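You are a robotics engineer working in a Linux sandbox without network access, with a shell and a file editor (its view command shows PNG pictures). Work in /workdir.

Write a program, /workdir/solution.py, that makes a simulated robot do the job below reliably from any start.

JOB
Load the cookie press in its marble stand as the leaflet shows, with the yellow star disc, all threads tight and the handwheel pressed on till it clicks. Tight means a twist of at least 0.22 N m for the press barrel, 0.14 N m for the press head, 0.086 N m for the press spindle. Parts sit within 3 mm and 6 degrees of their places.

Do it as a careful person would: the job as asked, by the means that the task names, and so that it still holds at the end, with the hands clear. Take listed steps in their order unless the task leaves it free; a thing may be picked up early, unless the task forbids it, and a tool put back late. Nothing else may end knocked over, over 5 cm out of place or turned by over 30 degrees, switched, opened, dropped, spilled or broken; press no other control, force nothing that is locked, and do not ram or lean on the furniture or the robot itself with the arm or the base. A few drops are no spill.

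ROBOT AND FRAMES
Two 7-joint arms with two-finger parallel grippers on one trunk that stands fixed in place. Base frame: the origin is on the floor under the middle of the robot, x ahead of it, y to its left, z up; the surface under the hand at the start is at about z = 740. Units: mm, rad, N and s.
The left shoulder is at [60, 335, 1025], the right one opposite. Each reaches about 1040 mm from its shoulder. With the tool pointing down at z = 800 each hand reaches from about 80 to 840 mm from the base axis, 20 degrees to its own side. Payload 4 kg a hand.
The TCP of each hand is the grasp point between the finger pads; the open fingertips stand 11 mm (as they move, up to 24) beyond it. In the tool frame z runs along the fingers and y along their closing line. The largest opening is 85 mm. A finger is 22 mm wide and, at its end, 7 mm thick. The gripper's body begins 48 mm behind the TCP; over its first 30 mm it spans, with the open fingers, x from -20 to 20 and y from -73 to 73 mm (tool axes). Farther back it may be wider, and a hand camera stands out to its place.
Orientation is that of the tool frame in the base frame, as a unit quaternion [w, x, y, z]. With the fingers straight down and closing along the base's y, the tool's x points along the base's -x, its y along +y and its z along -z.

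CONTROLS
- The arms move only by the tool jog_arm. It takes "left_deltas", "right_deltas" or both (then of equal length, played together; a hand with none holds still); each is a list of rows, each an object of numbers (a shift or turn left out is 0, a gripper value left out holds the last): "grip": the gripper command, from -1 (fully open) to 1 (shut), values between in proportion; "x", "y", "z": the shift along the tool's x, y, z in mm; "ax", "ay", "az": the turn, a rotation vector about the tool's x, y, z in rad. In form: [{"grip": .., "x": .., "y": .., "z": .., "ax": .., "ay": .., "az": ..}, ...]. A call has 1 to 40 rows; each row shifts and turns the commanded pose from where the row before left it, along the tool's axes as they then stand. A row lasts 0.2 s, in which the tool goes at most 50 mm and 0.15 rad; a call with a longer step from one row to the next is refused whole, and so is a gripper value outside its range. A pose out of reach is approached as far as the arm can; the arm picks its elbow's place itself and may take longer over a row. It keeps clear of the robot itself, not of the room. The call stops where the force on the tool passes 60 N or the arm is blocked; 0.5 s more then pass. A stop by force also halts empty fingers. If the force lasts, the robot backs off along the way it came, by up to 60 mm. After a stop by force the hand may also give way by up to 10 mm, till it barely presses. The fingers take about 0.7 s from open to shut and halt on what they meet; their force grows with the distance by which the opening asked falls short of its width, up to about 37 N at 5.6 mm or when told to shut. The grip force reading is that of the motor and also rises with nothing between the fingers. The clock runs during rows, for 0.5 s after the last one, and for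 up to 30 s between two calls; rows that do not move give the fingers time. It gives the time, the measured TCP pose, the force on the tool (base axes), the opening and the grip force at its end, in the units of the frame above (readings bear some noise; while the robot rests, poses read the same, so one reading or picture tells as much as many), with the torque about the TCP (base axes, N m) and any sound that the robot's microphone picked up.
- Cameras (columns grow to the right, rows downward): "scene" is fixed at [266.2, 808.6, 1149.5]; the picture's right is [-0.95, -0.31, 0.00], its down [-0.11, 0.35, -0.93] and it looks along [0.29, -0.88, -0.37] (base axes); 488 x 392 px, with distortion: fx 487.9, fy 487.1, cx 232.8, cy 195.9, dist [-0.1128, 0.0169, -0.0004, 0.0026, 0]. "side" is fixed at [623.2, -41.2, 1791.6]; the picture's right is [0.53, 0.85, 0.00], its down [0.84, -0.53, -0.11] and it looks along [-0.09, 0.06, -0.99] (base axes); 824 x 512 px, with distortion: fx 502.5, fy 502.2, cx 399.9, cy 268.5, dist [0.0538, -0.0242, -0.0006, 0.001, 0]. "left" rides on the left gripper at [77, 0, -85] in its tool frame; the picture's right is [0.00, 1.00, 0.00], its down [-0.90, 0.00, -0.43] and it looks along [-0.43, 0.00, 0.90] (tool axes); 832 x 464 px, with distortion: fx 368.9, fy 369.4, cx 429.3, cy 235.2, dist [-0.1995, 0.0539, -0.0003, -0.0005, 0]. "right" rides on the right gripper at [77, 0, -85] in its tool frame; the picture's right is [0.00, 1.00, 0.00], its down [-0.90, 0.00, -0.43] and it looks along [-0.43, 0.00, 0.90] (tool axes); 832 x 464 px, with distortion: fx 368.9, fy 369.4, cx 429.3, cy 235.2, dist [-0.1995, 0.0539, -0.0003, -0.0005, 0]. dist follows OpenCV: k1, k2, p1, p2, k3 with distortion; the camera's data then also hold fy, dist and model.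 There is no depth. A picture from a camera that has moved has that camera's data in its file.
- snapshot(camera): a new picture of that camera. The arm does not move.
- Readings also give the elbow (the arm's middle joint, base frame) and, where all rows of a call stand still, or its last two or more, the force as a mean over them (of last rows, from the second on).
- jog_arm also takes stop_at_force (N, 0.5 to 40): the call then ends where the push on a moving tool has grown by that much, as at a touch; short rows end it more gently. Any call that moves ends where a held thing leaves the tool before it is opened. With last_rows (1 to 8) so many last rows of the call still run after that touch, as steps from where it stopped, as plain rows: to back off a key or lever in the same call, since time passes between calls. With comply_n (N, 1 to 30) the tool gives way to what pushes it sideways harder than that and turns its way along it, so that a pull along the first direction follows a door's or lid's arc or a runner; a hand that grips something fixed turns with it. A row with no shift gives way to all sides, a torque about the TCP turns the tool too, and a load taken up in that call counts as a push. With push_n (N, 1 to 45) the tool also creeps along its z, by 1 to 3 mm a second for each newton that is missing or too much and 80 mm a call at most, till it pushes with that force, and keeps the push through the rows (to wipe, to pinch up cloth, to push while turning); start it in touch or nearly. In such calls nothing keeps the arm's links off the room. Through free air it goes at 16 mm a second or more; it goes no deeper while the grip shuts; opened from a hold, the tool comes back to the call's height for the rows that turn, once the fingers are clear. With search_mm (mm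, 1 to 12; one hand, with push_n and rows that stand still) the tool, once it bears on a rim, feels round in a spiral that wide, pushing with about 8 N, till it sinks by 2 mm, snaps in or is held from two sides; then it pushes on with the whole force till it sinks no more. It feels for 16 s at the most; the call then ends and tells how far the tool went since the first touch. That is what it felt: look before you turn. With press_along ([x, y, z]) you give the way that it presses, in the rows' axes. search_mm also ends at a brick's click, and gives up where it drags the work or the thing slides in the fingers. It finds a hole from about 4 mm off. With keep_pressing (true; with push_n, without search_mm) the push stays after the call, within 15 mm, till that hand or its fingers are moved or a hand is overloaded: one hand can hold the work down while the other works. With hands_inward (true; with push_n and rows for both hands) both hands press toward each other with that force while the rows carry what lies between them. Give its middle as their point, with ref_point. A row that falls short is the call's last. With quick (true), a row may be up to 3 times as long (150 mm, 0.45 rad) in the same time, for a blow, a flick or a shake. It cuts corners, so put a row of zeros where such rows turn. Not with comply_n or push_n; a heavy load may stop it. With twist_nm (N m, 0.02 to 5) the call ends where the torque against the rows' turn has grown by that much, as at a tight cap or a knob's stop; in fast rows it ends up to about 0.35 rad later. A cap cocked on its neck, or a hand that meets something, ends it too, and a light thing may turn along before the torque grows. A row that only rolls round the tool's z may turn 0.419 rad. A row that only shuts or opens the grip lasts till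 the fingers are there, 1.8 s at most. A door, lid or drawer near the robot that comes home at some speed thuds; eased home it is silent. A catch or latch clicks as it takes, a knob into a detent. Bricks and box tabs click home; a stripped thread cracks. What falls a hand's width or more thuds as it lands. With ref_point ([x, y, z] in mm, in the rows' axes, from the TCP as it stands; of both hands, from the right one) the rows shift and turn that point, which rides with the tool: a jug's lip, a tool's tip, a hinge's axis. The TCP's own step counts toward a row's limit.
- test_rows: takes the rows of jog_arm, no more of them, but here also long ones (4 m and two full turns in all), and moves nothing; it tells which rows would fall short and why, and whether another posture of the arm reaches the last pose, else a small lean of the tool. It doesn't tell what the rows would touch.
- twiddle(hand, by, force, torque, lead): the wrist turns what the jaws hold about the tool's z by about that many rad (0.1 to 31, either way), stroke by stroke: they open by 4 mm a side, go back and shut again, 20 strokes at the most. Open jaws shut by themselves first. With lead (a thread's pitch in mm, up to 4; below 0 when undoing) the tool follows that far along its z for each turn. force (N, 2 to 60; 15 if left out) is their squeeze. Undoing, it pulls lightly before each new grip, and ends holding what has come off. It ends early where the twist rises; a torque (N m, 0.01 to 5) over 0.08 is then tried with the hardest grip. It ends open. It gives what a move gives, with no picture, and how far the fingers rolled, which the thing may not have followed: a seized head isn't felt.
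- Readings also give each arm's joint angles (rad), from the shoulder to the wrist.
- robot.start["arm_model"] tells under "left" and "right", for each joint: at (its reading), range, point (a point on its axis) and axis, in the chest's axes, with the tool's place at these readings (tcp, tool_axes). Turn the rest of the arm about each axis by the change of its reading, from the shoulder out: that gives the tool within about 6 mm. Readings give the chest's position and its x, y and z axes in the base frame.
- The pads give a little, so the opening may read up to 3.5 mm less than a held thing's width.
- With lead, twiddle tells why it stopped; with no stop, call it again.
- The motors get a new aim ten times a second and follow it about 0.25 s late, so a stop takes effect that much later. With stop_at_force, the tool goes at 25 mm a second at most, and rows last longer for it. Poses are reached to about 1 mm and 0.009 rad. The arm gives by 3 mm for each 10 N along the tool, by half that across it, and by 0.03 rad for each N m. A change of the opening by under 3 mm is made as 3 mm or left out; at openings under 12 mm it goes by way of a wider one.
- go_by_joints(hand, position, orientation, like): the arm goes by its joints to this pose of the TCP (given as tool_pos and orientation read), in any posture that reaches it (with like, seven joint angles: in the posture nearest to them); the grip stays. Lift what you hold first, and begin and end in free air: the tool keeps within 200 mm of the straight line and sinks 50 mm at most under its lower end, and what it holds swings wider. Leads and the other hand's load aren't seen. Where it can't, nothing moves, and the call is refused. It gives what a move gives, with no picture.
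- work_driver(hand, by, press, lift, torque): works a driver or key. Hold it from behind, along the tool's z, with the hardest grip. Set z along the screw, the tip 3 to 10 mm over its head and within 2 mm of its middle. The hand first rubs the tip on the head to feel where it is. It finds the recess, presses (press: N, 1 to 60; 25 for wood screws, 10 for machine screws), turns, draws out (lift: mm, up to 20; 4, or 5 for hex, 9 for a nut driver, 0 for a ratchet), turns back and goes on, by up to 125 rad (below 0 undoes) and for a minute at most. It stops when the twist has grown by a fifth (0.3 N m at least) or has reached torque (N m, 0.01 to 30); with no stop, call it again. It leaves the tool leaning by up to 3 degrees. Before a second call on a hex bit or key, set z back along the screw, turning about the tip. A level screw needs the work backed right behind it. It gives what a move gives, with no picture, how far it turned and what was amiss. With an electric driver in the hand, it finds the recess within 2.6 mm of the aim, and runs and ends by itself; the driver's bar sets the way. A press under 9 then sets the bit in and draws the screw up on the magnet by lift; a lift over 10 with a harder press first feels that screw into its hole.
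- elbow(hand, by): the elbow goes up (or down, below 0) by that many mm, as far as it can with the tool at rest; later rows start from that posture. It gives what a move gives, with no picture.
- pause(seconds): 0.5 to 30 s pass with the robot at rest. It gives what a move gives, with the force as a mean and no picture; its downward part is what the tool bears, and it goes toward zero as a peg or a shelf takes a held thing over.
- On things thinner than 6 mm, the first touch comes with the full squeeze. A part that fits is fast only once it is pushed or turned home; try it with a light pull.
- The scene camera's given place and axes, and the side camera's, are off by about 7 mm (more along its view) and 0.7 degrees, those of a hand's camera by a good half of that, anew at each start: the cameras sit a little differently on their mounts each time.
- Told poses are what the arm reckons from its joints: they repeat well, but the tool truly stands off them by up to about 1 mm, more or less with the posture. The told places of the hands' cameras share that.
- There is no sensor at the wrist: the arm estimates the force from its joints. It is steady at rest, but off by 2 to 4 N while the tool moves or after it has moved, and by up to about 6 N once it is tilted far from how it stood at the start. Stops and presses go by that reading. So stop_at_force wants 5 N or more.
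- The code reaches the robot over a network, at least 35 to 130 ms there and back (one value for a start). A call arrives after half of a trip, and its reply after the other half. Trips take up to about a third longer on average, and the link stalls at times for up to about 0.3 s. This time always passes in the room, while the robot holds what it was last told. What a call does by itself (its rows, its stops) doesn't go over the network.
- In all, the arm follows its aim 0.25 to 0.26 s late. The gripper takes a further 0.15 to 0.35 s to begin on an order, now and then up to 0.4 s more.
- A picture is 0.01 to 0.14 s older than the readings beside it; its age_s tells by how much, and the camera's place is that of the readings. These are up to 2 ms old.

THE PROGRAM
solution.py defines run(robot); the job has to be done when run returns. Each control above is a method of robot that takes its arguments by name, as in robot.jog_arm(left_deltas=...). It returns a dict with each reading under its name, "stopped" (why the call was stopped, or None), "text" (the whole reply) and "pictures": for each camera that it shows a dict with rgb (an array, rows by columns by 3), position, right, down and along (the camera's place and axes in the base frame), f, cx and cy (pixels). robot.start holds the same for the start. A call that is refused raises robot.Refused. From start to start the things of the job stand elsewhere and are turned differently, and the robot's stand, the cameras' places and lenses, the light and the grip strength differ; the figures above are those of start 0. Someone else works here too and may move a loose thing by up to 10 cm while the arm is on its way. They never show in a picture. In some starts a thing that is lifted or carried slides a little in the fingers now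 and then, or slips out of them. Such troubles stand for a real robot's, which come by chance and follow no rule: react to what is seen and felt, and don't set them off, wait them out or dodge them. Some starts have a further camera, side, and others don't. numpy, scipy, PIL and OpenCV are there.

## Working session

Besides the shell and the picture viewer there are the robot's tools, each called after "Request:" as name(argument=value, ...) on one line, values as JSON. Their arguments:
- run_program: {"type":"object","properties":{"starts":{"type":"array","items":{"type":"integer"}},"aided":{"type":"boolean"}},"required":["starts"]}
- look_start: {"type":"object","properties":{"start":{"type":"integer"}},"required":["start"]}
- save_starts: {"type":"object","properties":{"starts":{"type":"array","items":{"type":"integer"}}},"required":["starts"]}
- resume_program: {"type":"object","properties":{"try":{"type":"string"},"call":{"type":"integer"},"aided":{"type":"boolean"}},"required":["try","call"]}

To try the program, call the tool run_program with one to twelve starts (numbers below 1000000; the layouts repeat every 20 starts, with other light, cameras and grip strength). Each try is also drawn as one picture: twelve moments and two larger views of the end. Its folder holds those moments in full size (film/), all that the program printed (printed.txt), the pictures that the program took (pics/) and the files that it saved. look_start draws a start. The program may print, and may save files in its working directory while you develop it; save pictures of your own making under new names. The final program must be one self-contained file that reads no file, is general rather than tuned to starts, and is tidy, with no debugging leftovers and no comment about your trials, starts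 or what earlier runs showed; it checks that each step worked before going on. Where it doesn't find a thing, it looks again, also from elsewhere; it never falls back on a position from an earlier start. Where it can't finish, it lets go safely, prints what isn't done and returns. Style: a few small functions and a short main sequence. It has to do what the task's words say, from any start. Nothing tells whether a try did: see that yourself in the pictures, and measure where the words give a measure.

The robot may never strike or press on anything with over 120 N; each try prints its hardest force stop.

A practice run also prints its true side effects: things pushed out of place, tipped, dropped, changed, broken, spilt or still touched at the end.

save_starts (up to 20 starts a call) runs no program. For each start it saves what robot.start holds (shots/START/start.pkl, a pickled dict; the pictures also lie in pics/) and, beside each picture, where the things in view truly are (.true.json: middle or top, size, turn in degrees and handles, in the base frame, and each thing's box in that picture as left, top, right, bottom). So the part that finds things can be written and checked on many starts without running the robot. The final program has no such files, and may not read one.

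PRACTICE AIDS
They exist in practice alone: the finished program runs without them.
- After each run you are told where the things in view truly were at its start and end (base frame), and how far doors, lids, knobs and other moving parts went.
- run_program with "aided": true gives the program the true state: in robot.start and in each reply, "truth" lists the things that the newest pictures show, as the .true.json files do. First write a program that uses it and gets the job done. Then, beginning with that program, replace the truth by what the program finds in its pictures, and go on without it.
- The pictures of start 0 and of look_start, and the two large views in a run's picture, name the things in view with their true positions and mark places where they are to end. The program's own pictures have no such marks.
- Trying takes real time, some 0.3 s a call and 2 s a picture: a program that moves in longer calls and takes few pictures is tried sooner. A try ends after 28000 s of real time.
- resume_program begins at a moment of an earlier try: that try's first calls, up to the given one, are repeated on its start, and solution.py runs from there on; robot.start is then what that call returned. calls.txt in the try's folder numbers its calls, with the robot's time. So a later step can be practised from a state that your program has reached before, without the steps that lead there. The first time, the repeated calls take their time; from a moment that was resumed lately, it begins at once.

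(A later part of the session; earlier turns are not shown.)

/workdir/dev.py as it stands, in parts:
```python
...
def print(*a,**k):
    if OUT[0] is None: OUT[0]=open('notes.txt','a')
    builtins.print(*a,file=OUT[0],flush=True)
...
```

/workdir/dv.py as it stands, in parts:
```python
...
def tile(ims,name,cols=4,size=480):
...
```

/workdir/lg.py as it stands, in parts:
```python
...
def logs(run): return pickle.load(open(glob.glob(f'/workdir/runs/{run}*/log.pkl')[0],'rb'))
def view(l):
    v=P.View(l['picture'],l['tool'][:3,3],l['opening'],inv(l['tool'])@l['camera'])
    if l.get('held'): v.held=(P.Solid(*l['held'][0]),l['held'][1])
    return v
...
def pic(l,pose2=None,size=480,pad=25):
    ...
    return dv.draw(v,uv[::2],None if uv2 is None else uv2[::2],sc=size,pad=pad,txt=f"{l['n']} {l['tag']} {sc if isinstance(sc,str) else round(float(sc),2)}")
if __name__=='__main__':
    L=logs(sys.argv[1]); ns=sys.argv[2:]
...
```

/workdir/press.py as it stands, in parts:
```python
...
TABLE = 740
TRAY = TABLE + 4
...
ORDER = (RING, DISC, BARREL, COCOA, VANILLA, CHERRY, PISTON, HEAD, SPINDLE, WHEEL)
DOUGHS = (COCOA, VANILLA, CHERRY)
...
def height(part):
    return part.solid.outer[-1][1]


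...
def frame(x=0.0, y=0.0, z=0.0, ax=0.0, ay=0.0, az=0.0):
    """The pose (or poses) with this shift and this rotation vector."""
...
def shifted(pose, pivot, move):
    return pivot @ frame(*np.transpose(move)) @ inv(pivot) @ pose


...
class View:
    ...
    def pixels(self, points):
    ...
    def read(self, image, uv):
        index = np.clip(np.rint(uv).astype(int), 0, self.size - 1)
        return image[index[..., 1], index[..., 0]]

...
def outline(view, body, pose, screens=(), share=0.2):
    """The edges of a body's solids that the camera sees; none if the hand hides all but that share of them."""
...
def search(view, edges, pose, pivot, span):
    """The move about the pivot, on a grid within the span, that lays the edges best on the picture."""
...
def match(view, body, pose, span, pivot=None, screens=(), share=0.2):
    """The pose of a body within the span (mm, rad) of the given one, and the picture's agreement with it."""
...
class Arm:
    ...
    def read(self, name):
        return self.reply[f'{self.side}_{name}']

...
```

Request:
run_program(starts=[20,22,23,25,26,31], aided=true)

```text
start 20: the program ran to its end; ended at 364 s after 271 calls; force stops 0; side effects: press barrel was dropped, not set down; press head was dropped, not set down; press ring was dropped, not set down; picture: runs/023_start20/film.png
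truly, at the start (base frame, mm): marble stand middle [572.0, -15.0, 756.0], turned 98.0 degrees; nose ring middle [522.0, 188.0, 756.0], turned -77.0 degrees; star disc middle [508.0, -283.0, 758.0], turned -81.0 degrees; cocoa dough middle [632.0, -264.0, 757.0], turned -81.0 degrees; vanilla dough middle [644.0, -343.0, 757.0], turned -81.0 degrees; cherry dough middle [619.0, -185.0, 757.0], turned -81.0 degrees; press piston middle [595.0, 205.0, 762.0], turned -77.0 degrees; press barrel middle [668.0, 222.0, 801.0], turned -77.0 degrees; press head middle [558.0, 274.0, 757.0], turned -77.0 degrees; press spindle middle [637.0, 354.0, 791.0], turned -77.0 degrees; press handwheel middle [484.0, 328.0, 758.0], turned -77.0 degrees; flower disc middle [496.0, -204.0, 758.0], turned -81.0 degrees; dough tray middle [582.0, -271.0, 748.0], turned -81.0 degrees; press tray middle [579.0, 274.0, 762.0], turned -77.0 degrees; diamond disc middle [521.0, -362.0, 758.0], turned -81.0 degrees; leaflet middle [861.0, -129.0, 873.0], turned -90.0 degrees
truly, at the end (base frame, mm): marble stand middle [572.0, -15.0, 756.0], turned 98.0 degrees; nose ring middle [526.0, 121.0, 760.0], turned -77.0 degrees; star disc middle [538.0, -193.0, 746.0], turned -72.0 degrees; cocoa dough middle [631.0, -248.0, 762.0], turned 173.0 degrees; vanilla dough middle [620.0, -198.0, 757.0], turned -66.0 degrees; cherry dough middle [619.0, -161.0, 757.0], turned -69.0 degrees; press piston middle [552.0, 87.0, 758.0], turned -16.0 degrees; press barrel middle [632.0, 288.0, 766.0], turned -126.0 degrees; press head middle [666.0, -80.0, 765.0], turned -73.0 degrees; press spindle middle [599.0, 116.0, 750.0], turned 117.0 degrees; press handwheel middle [691.0, 128.0, 758.0], turned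 -20.0 degrees; diamond disc middle [521.0, -362.0, 758.0], turned -81.0 degrees; dough tray middle [582.0, -271.0, 748.0], turned -81.0 degrees; flower disc middle [496.0, -204.0, 758.0], turned -83.0 degrees; press tray middle [579.0, 274.0, 762.0], turned -77.0 degrees; leaflet middle [861.0, -129.0, 873.0], turned -90.0 degrees
star disc 1 8 ([538.0, -193.0, 746.0], 0)
cocoa dough 0 8 ([631.0, -248.0, 762.0], 90)
vanilla dough 3 10 ([621.0, -198.0, 757.0], 0)
cherry dough the fingers met something
handwheel 4 11 ([584.0, 111.0, 754.0], 0)
nose ring 1 6 ([534.0, 122.0, 760.0], 18)
head 4 9 ([666.0, -80.0, 765.0], 31)
piston 2 7 ([575.0, 88.0, 758.0], 90)
spindle 6 11 ([599.0, 116.0, 750.0], 84)
barrel 0 8 ([632.0, 288.0, 766.0], 90)

start 22: the program ran to its end; ended at 381 s after 284 calls; force stops 0; side effects: press barrel was dropped, not set down; press ring was dropped, not set down; press head was dropped, not set down; picture: runs/023_start22/film.png
truly, at the start (base frame, mm): marble stand middle [608.0, -20.0, 756.0], turned -2.0 degrees; nose ring middle [515.0, 189.0, 756.0], turned -69.0 degrees; star disc middle [540.0, -284.0, 758.0], turned -90.0 degrees; cocoa dough middle [665.0, -284.0, 757.0], turned -90.0 degrees; vanilla dough middle [665.0, -364.0, 757.0], turned -90.0 degrees; cherry dough middle [665.0, -204.0, 757.0], turned -90.0 degrees; press piston middle [585.0, 215.0, 762.0], turned -69.0 degrees; press barrel middle [655.0, 242.0, 801.0], turned -69.0 degrees; press head middle [540.0, 278.0, 757.0], turned -69.0 degrees; press spindle middle [607.0, 368.0, 791.0], turned -69.0 degrees; press handwheel middle [459.0, 322.0, 758.0], turned -69.0 degrees; flower disc middle [540.0, -204.0, 758.0], turned -90.0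 degrees; dough tray middle [615.0, -284.0, 748.0], turned -90.0 degrees; diamond disc middle [540.0, -364.0, 758.0], turned -90.0 degrees; press tray middle [560.0, 281.0, 762.0], turned -69.0 degrees; leaflet middle [869.0, -23.0, 873.0], turned -92.0 degrees
truly, at the end (base frame, mm): marble stand middle [608.0, -20.0, 756.0], turned -2.0 degrees; nose ring middle [585.0, 99.0, 767.0], turned -13.0 degrees; star disc middle [587.0, -184.0, 746.0], turned -73.0 degrees; cocoa dough middle [631.0, -126.0, 753.0], turned -58.0 degrees; vanilla dough middle [640.0, -293.0, 757.0], turned -95.0 degrees; cherry dough middle [680.0, -125.0, 758.0], turned -100.0 degrees; press piston middle [760.0, 103.0, 758.0], turned -81.0 degrees; press barrel middle [650.0, 211.0, 801.0], turned -72.0 degrees; press head middle [550.0, 246.0, 757.0], turned -71.0 degrees; press spindle middle [703.0, 78.0, 750.0], turned 62.0 degrees; press handwheel middle [673.0, 125.0, 754.0], turned -78.0 degrees; diamond disc middle [540.0, -364.0, 758.0], turned -90.0 degrees; dough tray middle [615.0, -284.0, 748.0], turned -90.0 degrees; flower disc middle [549.0, -194.0, 757.0], turned -92.0 degrees; press tray middle [560.0, 281.0, 762.0], turned -69.0 degrees; leaflet middle [869.0, -23.0, 873.0], turned -92.0 degrees
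star disc 1 8 ([587.0, -184.0, 746.0], 0)
cocoa dough 3 8 ([631.0, -126.0, 753.0], 0)
vanilla dough 1 10 ([640.0, -293.0, 757.0], 0)
cherry dough 0 6 ([680.0, -125.0, 758.0], 90)
handwheel 2 11 ([513.0, 186.0, 772.0], 127)
nose ring 1 7 ([586.0, 100.0, 767.0], 90)
head 0 9 ([550.0, 246.0, 757.0], 0)
piston 2 7 ([597.0, 92.0, 811.0], 0)
spindle 7 12 ([703.0, 78.0, 750.0], 84)
barrel 0 8 ([650.0, 211.0, 801.0], 0)

start 23: the program ran to its end; ended at 363 s after 279 calls; force stops 0; side effects: none; picture: runs/023_start23/film.png
truly, at the start (base frame, mm): marble stand middle [598.0, 42.0, 756.0], turned -102.0 degrees; nose ring middle [458.0, 252.0, 756.0], turned -102.0 degrees; star disc middle [453.0, -255.0, 758.0], turned -83.0 degrees; cocoa dough middle [577.0, -239.0, 757.0], turned -83.0 degrees; vanilla dough middle [587.0, -318.0, 757.0], turned -83.0 degrees; cherry dough middle [567.0, -160.0, 757.0], turned -83.0 degrees; press piston middle [531.0, 236.0, 762.0], turned -102.0 degrees; press barrel middle [605.0, 220.0, 801.0], turned -102.0 degrees; press head middle [528.0, 313.0, 757.0], turned -102.0 degrees; press spindle middle [633.0, 352.0, 791.0], turned -102.0 degrees; press handwheel middle [484.0, 394.0, 758.0], turned -102.0 degrees; flower disc middle [443.0, -175.0, 758.0], turned -83.0 degrees; dough tray middle [527.0, -245.0, 748.0], turned -83.0 degrees; press tray middle [546.0, 304.0, 762.0], turned -102.0 degrees; diamond disc middle [463.0, -334.0, 758.0], turned -83.0 degrees; leaflet middle [870.0, -14.0, 873.0], turned -89.0 degrees
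truly, at the end (base frame, mm): marble stand middle [598.0, 42.0, 756.0], turned -102.0 degrees; nose ring middle [455.0, 282.0, 756.0], turned -102.0 degrees; star disc middle [473.0, -210.0, 746.0], turned -73.0 degrees; cocoa dough middle [622.0, -243.0, 757.0], turned 132.0 degrees; vanilla dough middle [587.0, -319.0, 757.0], turned -85.0 degrees; cherry dough middle [578.0, -81.0, 753.0], turned -76.0 degrees; press piston middle [549.0, 192.0, 766.0], turned -120.0 degrees; press barrel middle [615.0, 251.0, 766.0], turned 8.0 degrees; press head middle [563.0, 329.0, 757.0], turned 32.0 degrees; press spindle middle [728.0, 140.0, 750.0], turned 123.0 degrees; press handwheel middle [445.0, 28.0, 763.0], turned -120.0 degrees; diamond disc middle [463.0, -334.0, 758.0], turned -83.0 degrees; dough tray middle [527.0, -245.0, 748.0], turned -83.0 degrees; flower disc middle [443.0, -175.0, 758.0], turned -83.0 degrees; press tray middle [546.0, 304.0, 762.0], turned -102.0 degrees; leaflet middle [870.0, -14.0, 873.0], turned -89.0 degrees
star disc 0 10 ([473.0, -210.0, 746.0], 0)
cocoa dough 0 9 ([622.0, -243.0, 757.0], 180)
vanilla dough the fingers missed it
cherry dough 1 6 ([578.0, -81.0, 753.0], 0)
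handwheel 1 11 ([445.0, 28.0, 763.0], 90)
nose ring it is no longer between the fingers
head 0 9 ([567.0, 320.0, 757.0], 180)
piston 0 6 ([549.0, 192.0, 766.0], 17)
spindle 4 9 ([608.0, 118.0, 768.0], 77)
barrel 1 6 ([615.0, 251.0, 766.0], 90)

start 25: the program ran to its end; ended at 376 s after 286 calls; force stops 0; side effects: none; picture: runs/023_start25/film.png
truly, at the start (base frame, mm): marble stand middle [581.0, -13.0, 756.0], turned -77.0 degrees; nose ring middle [535.0, 172.0, 756.0], turned -92.0 degrees; star disc middle [506.0, -285.0, 758.0], turned -88.0 degrees; cocoa dough middle [631.0, -281.0, 757.0], turned -88.0 degrees; vanilla dough middle [633.0, -361.0, 757.0], turned -88.0 degrees; cherry dough middle [628.0, -201.0, 757.0], turned -88.0 degrees; press piston middle [610.0, 169.0, 762.0], turned -92.0 degrees; press barrel middle [685.0, 166.0, 801.0], turned -92.0 degrees; press head middle [592.0, 245.0, 757.0], turned -92.0 degrees; press spindle middle [689.0, 301.0, 791.0], turned -92.0 degrees; press handwheel middle [535.0, 317.0, 758.0], turned -92.0 degrees; flower disc middle [503.0, -205.0, 758.0], turned -88.0 degrees; diamond disc middle [509.0, -365.0, 758.0], turned -88.0 degrees; dough tray middle [581.0, -282.0, 748.0], turned -88.0 degrees; press tray middle [612.0, 239.0, 762.0], turned -92.0 degrees
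truly, at the end (base frame, mm): marble stand middle [581.0, -13.0, 756.0], turned -77.0 degrees; nose ring middle [533.0, 153.0, 756.0], turned -91.0 degrees; star disc middle [555.0, -217.0, 746.0], turned -85.0 degrees; cocoa dough middle [575.0, -185.0, 762.0], turned -115.0 degrees; vanilla dough middle [550.0, -263.0, 762.0], turned -30.0 degrees; cherry dough middle [595.0, -110.0, 753.0], turned -64.0 degrees; press piston middle [633.0, 162.0, 762.0], turned -82.0 degrees; press barrel middle [762.0, 19.0, 762.0], turned 0.0 degrees; press head middle [593.0, 245.0, 757.0], turned -91.0 degrees; press spindle middle [612.0, 69.0, 769.0], turned -159.0 degrees; press handwheel middle [571.0, 207.0, 765.0], turned 41.0 degrees; diamond disc middle [509.0, -365.0, 758.0], turned -88.0 degrees; dough tray middle [581.0, -282.0, 748.0], turned -88.0 degrees; flower disc middle [517.0, -204.0, 757.0], turned -86.0 degrees; press tray middle [612.0, 239.0, 762.0], turned -92.0 degrees; leaflet middle [875.0, -2.0, 873.0], turned -90.0 degrees
star disc 1 9 ([557.0, -213.0, 746.0], 0)
cocoa dough 1 8 ([575.0, -185.0, 762.0], 90)
vanilla dough 3 11 ([550.0, -263.0, 762.0], 90)
cherry dough 1 8 ([595.0, -110.0, 753.0], 0)
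handwheel 3 10 ([574.0, 208.0, 766.0], 145)
nose ring 0 6 ([533.0, 153.0, 756.0], 0)
head the fingers met something
piston 0 6 ([633.0, 162.0, 762.0], 0)
spindle 5 10 ([612.0, 69.0, 769.0], 78)
barrel 0 6 ([762.0, 19.0, 762.0], 90)

start 26: the program ran to its end; ended at 405 s after 292 calls; force stops 0; side effects: none; picture: runs/023_start26/film.png
truly, at the start (base frame, mm): marble stand middle [705.0, 44.0, 756.0], turned 169.0 degrees; nose ring middle [549.0, 238.0, 756.0], turned -82.0 degrees; star disc middle [513.0, -213.0, 758.0], turned -86.0 degrees; cocoa dough middle [638.0, -205.0, 757.0], turned -86.0 degrees; vanilla dough middle [643.0, -284.0, 757.0], turned -86.0 degrees; cherry dough middle [633.0, -125.0, 757.0], turned -86.0 degrees; press piston middle [624.0, 249.0, 762.0], turned -82.0 degrees; press barrel middle [698.0, 260.0, 801.0], turned -82.0 degrees; press head middle [593.0, 320.0, 757.0], turned -82.0 degrees; press spindle middle [679.0, 393.0, 791.0], turned -82.0 degrees; press handwheel middle [524.0, 381.0, 758.0], turned -82.0 degrees; flower disc middle [508.0, -133.0, 758.0], turned -86.0 degrees; diamond disc middle [518.0, -293.0, 758.0], turned -86.0 degrees; dough tray middle [588.0, -208.0, 748.0], turned -86.0 degrees; press tray middle [614.0, 318.0, 762.0], turned -82.0 degrees
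truly, at the end (base frame, mm): marble stand middle [705.0, 44.0, 756.0], turned 169.0 degrees; nose ring middle [602.0, 145.0, 752.0], turned -93.0 degrees; star disc middle [559.0, -152.0, 746.0], turned -82.0 degrees; cocoa dough middle [650.0, -165.0, 757.0], turned -82.0 degrees; vanilla dough middle [639.0, -44.0, 758.0], turned 151.0 degrees; cherry dough middle [677.0, -53.0, 757.0], turned 158.0 degrees; press piston middle [582.0, 277.0, 762.0], turned 104.0 degrees; press barrel middle [701.0, 258.0, 801.0], turned -78.0 degrees; press head middle [701.0, 193.0, 753.0], turned 78.0 degrees; press spindle middle [613.0, 425.0, 754.0], turned 116.0 degrees; press handwheel middle [813.0, 364.0, 754.0], turned 1.0 degrees; press tray middle [614.0, 318.0, 762.0], turned -82.0 degrees; leaflet middle [918.0, 94.0, 873.0], turned -91.0 degrees; diamond disc middle [518.0, -293.0, 758.0], turned -86.0 degrees; dough tray middle [588.0, -208.0, 748.0], turned -86.0 degrees; flower disc middle [508.0, -133.0, 758.0], turned -86.0 degrees
star disc 1 10 ([559.0, -152.0, 746.0], 0)
cocoa dough 0 8 ([650.0, -165.0, 757.0], 0)
vanilla dough 5 10 ([665.0, -60.0, 757.0], 90)
cherry dough 0 5 ([677.0, -53.0, 757.0], 90)
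handwheel 2 11 ([813.0, 364.0, 754.0], 180)
nose ring 2 8 ([603.0, 145.0, 752.0], 0)
head 4 9 None
piston 0 7 ([582.0, 277.0, 762.0], 90)
spindle 2 11 ([613.0, 425.0, 754.0], 84)
barrel stopped in row 4 (left hand): the held thing left the tool; the commanded pose is now the measured one

start 31: the program ran to its end; ended at 351 s after 263 calls; force stops 0; side effects: none; picture: runs/023_start31/film.png
truly, at the start (base frame, mm): marble stand middle [631.0, 59.0, 756.0], turned -94.0 degrees; nose ring middle [610.0, 226.0, 756.0], turned -81.0 degrees; star disc middle [570.0, -255.0, 758.0], turned -79.0 degrees; cocoa dough middle [692.0, -231.0, 757.0], turned -79.0 degrees; vanilla dough middle [707.0, -310.0, 757.0], turned -79.0 degrees; cherry dough middle [677.0, -153.0, 757.0], turned -79.0 degrees; press piston middle [684.0, 238.0, 762.0], turned -81.0 degrees; press barrel middle [758.0, 249.0, 801.0], turned -81.0 degrees; press head middle [653.0, 309.0, 757.0], turned -81.0 degrees; press spindle middle [738.0, 382.0, 791.0], turned -81.0 degrees; press handwheel middle [583.0, 369.0, 758.0], turned -81.0 degrees; flower disc middle [555.0, -176.0, 758.0], turned -79.0 degrees; press tray middle [674.0, 307.0, 762.0], turned -81.0 degrees; diamond disc middle [584.0, -333.0, 758.0], turned -79.0 degrees; dough tray middle [643.0, -241.0, 748.0], turned -79.0 degrees
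truly, at the end (base frame, mm): marble stand middle [631.0, 59.0, 756.0], turned -94.0 degrees; nose ring middle [606.0, 228.0, 756.0], turned -76.0 degrees; star disc middle [598.0, -129.0, 752.0], turned -64.0 degrees; cocoa dough middle [681.0, -188.0, 761.0], turned -180.0 degrees; vanilla dough middle [672.0, -61.0, 753.0], turned -52.0 degrees; cherry dough middle [677.0, -153.0, 757.0], turned -79.0 degrees; press piston middle [656.0, 246.0, 762.0], turned -27.0 degrees; press barrel middle [762.0, 291.0, 766.0], turned -10.0 degrees; press head middle [690.0, 244.0, 761.0], turned -105.0 degrees; press spindle middle [738.0, 382.0, 791.0], turned -81.0 degrees; press handwheel middle [614.0, 161.0, 757.0], turned -103.0 degrees; diamond disc middle [584.0, -333.0, 758.0], turned -79.0 degrees; flower disc middle [555.0, -176.0, 758.0], turned -79.0 degrees; dough tray middle [643.0, -241.0, 748.0], turned -79.0 degrees; press tray middle [674.0, 307.0, 762.0], turned -81.0 degrees
star disc 3 10 ([598.0, -129.0, 752.0], 17)
cocoa dough 0 9 ([681.0, -188.0, 762.0], 90)
vanilla dough 4 10 ([672.0, -61.0, 753.0], 0)
cherry dough the fingers met something
handwheel 4 9 ([613.0, 161.0, 757.0], 15)
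nose ring stopped in row 1 (left hand): the held thing left the tool; the commanded pose is now the measured one
head 3 8 ([699.0, 199.0, 757.0], 180)
piston 0 6 ([659.0, 224.0, 762.0], 0)
spindle it is no longer between the fingers
barrel 0 7 ([762.0, 291.0, 766.0], 90)
```

```bash
cd /workdir && python3 - <<'E'
import lg,dv,cv2,numpy as np
L=lg.logs('023_start20'); print([l['tag'] for l in L if l['tag'].startswith('view')])
V={l['tag'][5:]:l for l in L if l['tag'].startswith('view')}
ims=[V[k]['picture']['rgb'][:,:,::-1] for k in ('ref left 0','ref left 2','barrel left 0','barrel left 2','ref right 0','vanilla dough right 0')]
cv2.imwrite('tmp/a.png',np.vstack([np.hstack(ims[i:i+2]) for i in (0,2,4)]))
print(V['barrel left 0']['truth']['press barrel'],V['barrel left 0']['truth']['press spindle'])
E
```

```text
['view ref right 0', 'view ref right 2', 'view ref left 0', 'view ref left 2', 'view star disc right 0', 'view star disc right 2', 'view cocoa dough right 0', 'view cocoa dough right 2', 'view vanilla dough right 0', 'view vanilla dough right 2', 'view handwheel left 0', 'view handwheel left 2', 'view nose ring left 0', 'view nose ring left 2', 'view head left 0', 'view head left 2', 'view piston left 0', 'view piston left 2', 'view spindle left 0', 'view spindle left 2', 'view barrel left 0', 'view barrel left 2']
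{'name': 'press barrel', 'centre': [632.0, 288.0, 766.0], 'size': [45.0, 45.0, 115.0], 'yaw': -126.0, 'tilt': 90, 'foot_top_z': [742.0, 791.0]} {'name': 'press spindle', 'centre': [599.0, 116.0, 750.0], 'size': [24.0, 24.0, 94.0], 'yaw': 117.0, 'tilt': 84, 'foot_top_z': [730.0, 769.0]}
```

View /workdir/tmp/a.png

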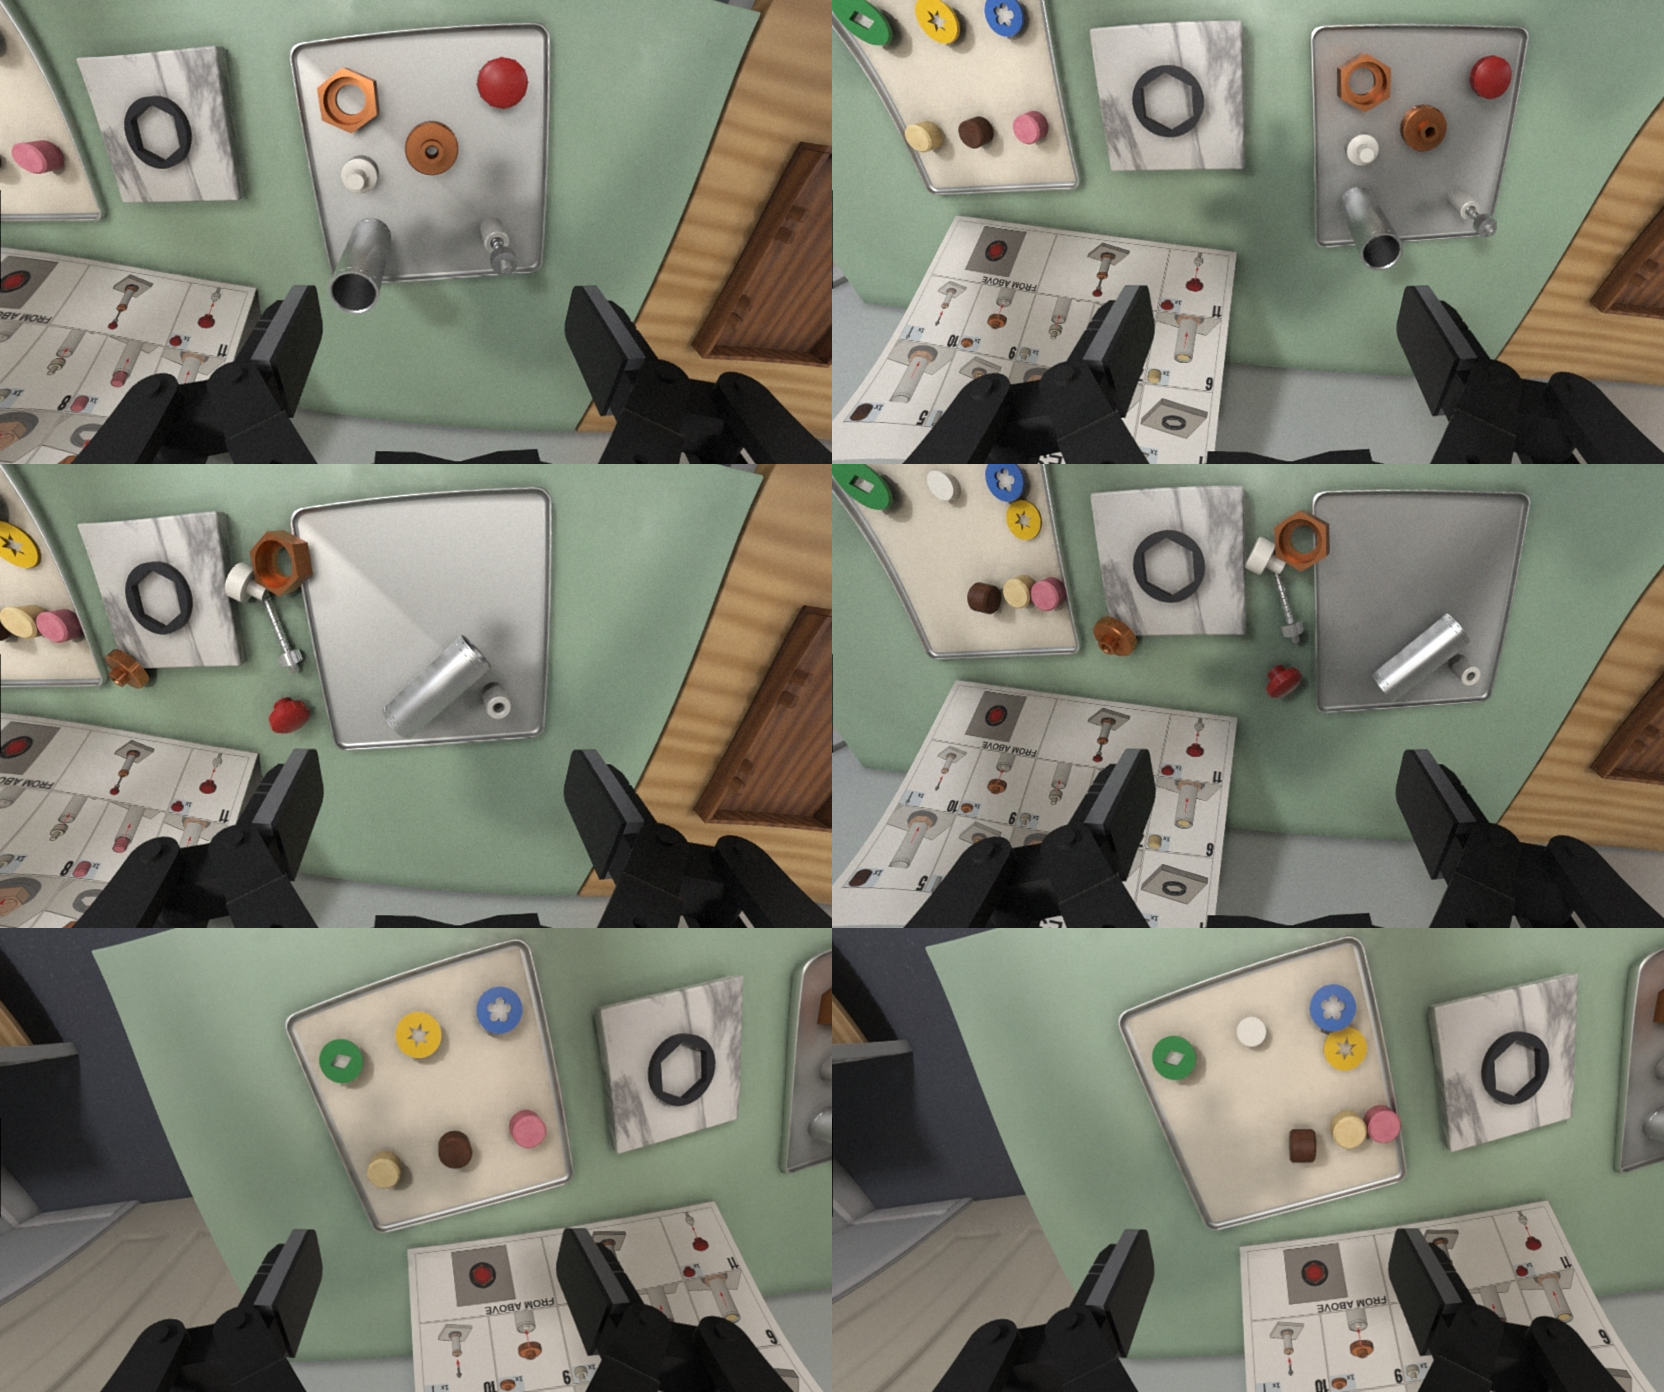

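```bash
cd /workdir && nproc && cat > t_fall.py <<'E'
import lg,dv,cv2,numpy as np,sys,time,itertools,pickle,dev,glob,os
from press import *
import press as P
from multiprocessing import Pool
parts={p.name:p for p in ORDER}
TILTS={'barrel':(0,90),'spindle':(78,84),'star disc':(0,15,30),**{d.name:range(0,91,15) for d in DOUGHS}}
def resting(part,tilt):
    lowest=min((z-height(part)/2)*np.cos(tilt)-r*np.sin(tilt) for r,z in part.solid.outer)
    return frame(z=TRAY-lowest,ay=-tilt)@frame(z=-height(part)/2)
def changes(view,before,colour,count=4):
    spots=frame(*np.mgrid[340:900:4,-560:600:4],TABLE+18)
    pts=spots[...,:3,3]; uv=view.pixels(pts)
    now,then=[np.log(v.read(v.rgb,v.pixels(pts))+10) for v in (view,before)]
    ins=((uv>0)&(uv<view.size)).all(-1)
    d=now-then; d-=np.median(d[ins],0)
    hsv=view.read(view.hsv,uv); low,high=np.transpose(colour[1:3])
    m=(norm(d,axis=-1)>0.2)&ins&((hsv[...,:2]>=low)&(hsv[...,:2]<=high)).all(-1)
    m=cv2.GaussianBlur(m.astype(np.float32),(0,0),3); out=[]
    for _ in range(count):
        i=np.unravel_index(m.argmax(),m.shape)
        if m[i]>0.15: out.append(pts[i])
        m[norm(pts-pts[i],axis=-1)<35]=0
    return out
def tumbled(view,part,spots):
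    guesses=[]; hexa=bool(part.solid.hexagon); long=height(part)>50
    for spot,tilt in itertools.product(spots,rad(TILTS.get(part.name,range(0,181,15)))):
        for az in np.linspace(0,2*np.pi,int(18*np.sin(tilt))+2)[1:]:
          for spin in (rad([0,15,30,45]) if hexa else [0]):
            pose=frame(*spot[:2],az=az)@resting(part,tilt)@frame(az=spin)
            pivot=frame(*(pose@frame(z=height(part)/2))[:3,3])
            edges=outline(view,[part.solid],pose,(),0.7)
            if edges is not None:
                move,score=search(view,edges,pose,pivot,(20+10*long,20+10*long,0,0,0,0.17*long))
                guesses.append((score,shifted(pose,pivot,move)))
    guesses.sort(key=lambda g:-g[0])
    found=[match(view,[part.solid],pose,(4,4,4,0.15,0.15,0.15*hexa),pose@frame(z=height(part)/2),(),0.7) for _,pose in guesses[:8]]
    return max(found,key=lambda f:f[1],default=(None,0.))
def job(a):
    l,ref,name=a; part=parts[name]; v=lg.view(l); t0=time.time()
    spots=changes(v,lg.view(ref),part.colour)
    pose,score=tumbled(v,part,spots); t=l['truth'].get(dev.TRUE.get(name,name))
    if pose is None: return f'{name} none {t and t["centre"]}',None
    c=(pose@frame(z=height(part)/2))[:3,3]; tilt=np.degrees(np.arccos(pose[2,2]))
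    l=dict(l,pose=pose,body=[tuple(part.solid)],score=score,tag=name)
    e=(c-t['centre']).round(0) if t else None
    d=t and min(norm(s[:2]-t['centre'][:2]) for s in spots)
    return f'{name:14s} spots {len(spots)} near {d or 0:.0f} err {e} tilt {tilt:.0f} true {t and t["tilt"]} score {score:.2f} {time.time()-t0:.0f}s',lg.pic(l,size=300,pad=12)
if __name__=='__main__':
    jobs=[]
    for r in sorted(glob.glob('runs/023_*')):
        last={}
        for l in lg.logs(os.path.basename(r)):
            if l['tag'].startswith('view'):
                *n,side,i=l['tag'].split()[1:]; n=' '.join(n)
                if n!='ref' and i==sys.argv[1] and (len(sys.argv)<3 or n in sys.argv[2:]): jobs.append((l,last[side,i],n))
                last[side,i]=l
    jobs.sort(key=lambda j:j[2])
    with Pool(os.cpu_count()) as p: R=p.map(job,jobs,1)
    for s,_ in R: print(s)
    dv.tile([im for _,im in R if im is not None],'lg',cols=8,size=220)
E
export OMP_NUM_THREADS=1 OPENBLAS_NUM_THREADS=1; time timeout 570 python3 t_fall.py 0
```

```text
2multiprocessing.pool.RemoteTraceback: 
"""
Traceback (most recent call last):
  File "/workdir/t_fall.py", line 40, in job
    spots=changes(v,lg.view(ref),part.colour)
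  File "/workdir/t_fall.py", line 11, in changes
    spots=frame(*np.mgrid[340:900:4,-560:600:4],TABLE+18)
  File "/workdir/press.py", line 92, in frame
    pose[..., :3, :3] = Rotation.from_rotvec(values[..., 3:]).as_matrix()
                        ~~~~~~~~~~~~~~~~~~~~^^^^^^^^^^^^^^^^^
  File "scipy/spatial/transform/_rotation.pyx", line 1280, in scipy.spatial.transform._rotation.Rotation.from_rotvec
ValueError: Expected `rot_vec` to have shape (3,) or (N, 3), got (140, 290, 3)
"""

The above exception was the direct cause of the following exception:

Traceback (most recent call last):
  File "/workdir/t_fall.py", line 58, in <module>
    with Pool(os.cpu_count()) as p: R=p.map(job,jobs,1)
                                      ~~~~~^^^^^^^^^^^^
ValueError: Expected `rot_vec` to have shape (3,) or (N, 3), got (140, 290, 3)

real	0m3.500s
user	0m5.090s
sys	0m1.022s
```

```bash
cd /workdir && python3 - <<'E'
s=open('t_fall.py').read()
s=s.replace("""    spots=frame(*np.mgrid[340:900:4,-560:600:4],TABLE+18)
    pts=spots[...,:3,3]; uv""","""    pts=np.dstack(np.broadcast_arrays(*np.mgrid[340:900:4,-560:600:4],TABLE+18.)); uv""")
open('t_fall.py','w').write(s)
E
export OMP_NUM_THREADS=1 OPENBLAS_NUM_THREADS=1; time timeout 575 python3 t_fall.py 0
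```

```text
barrel         spots 4 near 32 err [ 8.  9. -1.] tilt 85 true 90 score 0.43 6s
barrel         spots 4 near 7 err [-1. -1. -1.] tilt 0 true 0 score 0.57 7s
barrel         spots 4 near 23 err [ 166. -112.    2.] tilt 95 true 90 score 0.79 7s
barrel         spots 4 near 40 err [-2.  3.  3.] tilt 89 true 90 score 0.60 4s
barrel         spots 4 near 34 err [127. -33.  -1.] tilt 93 true 90 score 0.53 5s
cherry dough   spots 1 near 1 err [-2. -3.  3.] tilt 18 true 90 score 0.54 1s
cherry dough   spots 1 near 2 err [-1. -2.  4.] tilt 0 true 0 score 0.76 1s
cherry dough   spots 1 near 2 err [-0. -2.  4.] tilt 2 true 0 score 0.74 1s
cherry dough   spots 1 near 3 err [-1. -2.  5.] tilt 25 true 90 score 0.47 1s
cocoa dough    spots 1 near 4 err [-4. -0. -2.] tilt 14 true 90 score 0.67 1s
cocoa dough    spots 1 near 4 err [-1. -2.  2.] tilt 0 true 0 score 0.68 1s
cocoa dough    spots 2 near 2 err [-1. -0.  2.] tilt 1 true 180 score 0.70 1s
cocoa dough    spots 1 near 1 err [ 3. -2. -5.] tilt 14 true 90 score 0.50 1s
cocoa dough    spots 1 near 2 err [-0.  0.  2.] tilt 1 true 0 score 0.69 1s
cocoa dough    spots 1 near 3 err [-1. -1.  2.] tilt 37 true 90 score 0.58 1s
handwheel      spots 2 near 5 err [-0. -2.  4.] tilt 32 true 0 score 0.82 2s
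handwheel      spots 1 near 8 err [ 2. -5. -6.] tilt 19 true 127 score 0.83 1s
handwheel      spots 1 near 7 err [11. 10.  2.] tilt 101 true 90 score 0.27 0s
handwheel      spots 1 near 4 err [ 2.  5. -7.] tilt 34 true 145 score 0.75 1s
handwheel      spots 3 near 5 err [-8. -3.  2.] tilt 1 true 180 score 0.78 2s
handwheel      spots 1 near 3 err [0. 0. 3.] tilt 31 true 15 score 0.74 1s
head           spots 4 near 4 err [-133.  207.   -1.] tilt 149 true 31 score 0.46 5s
head           spots 2 near 6 err [ 0. -0. -8.] tilt 166 true 0 score 0.77 3s
head           spots 4 near 4 err [-1.  2.  3.] tilt 163 true 180 score 0.83 6s
head           spots 4 near 0 err None tilt 145 true None score 0.73 5s
head           spots 4 near 1 err [-1. -0.  2.] tilt 149 true 180 score 0.61 5s
nose ring      spots 4 near 14 err [49. 25. 12.] tilt 109 true 18 score 0.60 28s
nose ring      spots 4 near 8 err [-29.  -8.   7.] tilt 61 true 90 score 0.49 26s
nose ring      spots 4 near 18 err [ 0. -0. -1.] tilt 1 true 0 score 0.77 23s
nose ring      spots 4 near 16 err [-0.  1.  1.] tilt 0 true 0 score 0.67 25s
piston         spots 4 near 13 err [-0. -7.  3.] tilt 148 true 90 score 0.65 3s
piston         spots 4 near 28 err [  9. -14. -45.] tilt 180 true 0 score 0.60 3s
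piston         spots 4 near 8 err [ -3.  -4. -13.] tilt 165 true 17 score 0.74 2s
piston         spots 4 near 25 err [-4.  4.  0.] tilt 157 true 0 score 0.71 3s
piston         spots 4 near 16 err [ 3.  0. -3.] tilt 102 true 90 score 0.40 3s
piston         spots 4 near 12 err [-3.  0. -1.] tilt 148 true 0 score 0.70 4s
spindle        spots 4 near 21 err [-39. -13.   9.] tilt 71 true 84 score 0.32 9s
spindle        spots 4 near 4 err [-3.  1.  3.] tilt 79 true 84 score 0.36 6s
spindle        spots 4 near 14 err [-25. -19.  -9.] tilt 76 true 77 score 0.37 7s
spindle        spots 4 near 15 err [-24.   9. -17.] tilt 81 true 78 score 0.28 7s
spindle        spots 4 near 13 err [-1. -2.  4.] tilt 83 true 84 score 0.27 4s
star disc      spots 1 near 2 err [-0. -0.  2.] tilt 28 true 0 score 0.86 0s
star disc      spots 1 near 3 err [-3. -2.  5.] tilt 29 true 0 score 0.74 0s
star disc      spots 1 near 11 err [ 1. -0.  1.] tilt 8 true 0 score 0.85 0s
star disc      spots 1 near 3 err [ 1. -1.  2.] tilt 28 true 0 score 0.86 0s
star disc      spots 1 near 5 err [0. 0. 0.] tilt 10 true 0 score 0.87 0s
star disc      spots 1 near 4 err [-0. -1. -1.] tilt 14 true 17 score 0.85 0s
vanilla dough  spots 4 near 14 err [-1. -0.  1.] tilt 3 true 0 score 0.75 2s
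vanilla dough  spots 4 near 16 err [-0. -1. -2.] tilt 0 true 0 score 0.62 2s
vanilla dough  spots 4 near 4 err [-40. -21.  -6.] tilt 2 true 90 score 0.51 3s
vanilla dough  spots 4 near 5 err [-0. -1.  4.] tilt 19 true 90 score 0.62 2s
vanilla dough  spots 4 near 3 err [-3. -5.  6.] tilt 1 true 0 score 0.79 2s
real	2m0.166s
user	3m54.210s
sys	0m0.985s
```

```bash
cd /workdir && grep -B9 -A2 "left the tool" runs/023_start26/notes.txt | cut -c1-170; echo; grep -B9 -A2 "left the tool" runs/023_start31/notes.txt | cut -c1-170; echo;  grep -h -B8 "^!!! .*\(met something\|missed\|no longer\)" runs/023*/notes.txt | grep -v TRUE | cut -c1-150 | head -50
```

```text
 378.9 [272] view spindle left 0 0
 382.5 [275] view spindle left 2 0
 387.0 [279] scan barrel 0 (700.3 259.8 743.7 yaw 0.0) 0.63
 393.4 [284] hover barrel [-0.30 0.26 0.00 | 0.00 -0.00 -0.00] [0.62, 0.27, 0.51] True 0.62
         TRUE [699.0, 260.0] [744.0, 859.0] yaw -82.0 tilt 0 stand ([705.0, 44.0], 169.0) est [700. 260. 744.]
 398.2 [288] around barrel [-0.38 -0.12 0.00 | 0.00 -0.00 -0.00] [0.62] True 0.62
         TRUE [699.0, 260.0] [744.0, 859.0] yaw -82.0 tilt 0 stand ([705.0, 44.0], 169.0) est [699.6 259.8 744. ]
 400.3 [289] gripped barrel 44.60 39.70 [-0.69 -0.03 0.76 | -0.07 -0.76 -0.81]
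 401.3 [290] lifted 44.60 40.10
      [291] jog_arm: stopped in row 4 (left hand): the held thing left the tool; the commanded pose is now the measured one

 206.8 [149] view handwheel left 0 0
 209.6 [152] view handwheel left 2 0
 213.2 [156] scan nose ring 0 (609.4 226.1 743.1 yaw 8.5) 0.63
 220.7 [161] hover nose ring [0.55 -0.12 -0.00 | -0.00 0.00 0.07] [0.51, 0.19, 0.35] True 0.51
         TRUE [610.0, 226.0] [744.0, 768.0] yaw -81.0 tilt 0 stand ([631.0, 59.0], -94.0) est [610. 226. 744.]
 224.7 [165] around nose ring [0.07 0.23 -0.00 | 0.00 0.00 0.08] [0.51] True 0.51
         TRUE [610.0, 226.0] [744.0, 768.0] yaw -81.0 tilt 0 stand ([631.0, 59.0], -94.0) est [610.  226.3 744. ]
 226.8 [166] gripped nose ring 52.80 38.50 [-0.39 0.17 -0.25 | -0.33 -0.25 0.02]
 227.7 [167] lifted 53.20 0.10
      [168] jog_arm: stopped in row 1 (left hand): the held thing left the tool; the commanded pose is now the measured one
 235.2 [174] scan head 0 (652.4 308.3 743.6 yaw 0.0) 0.56
 243.6 [179] hover head [0.74 -0.08 -0.00 | -0.00 0.00 0.00] [0.59, 0.22, 0.45] True 0.59
```

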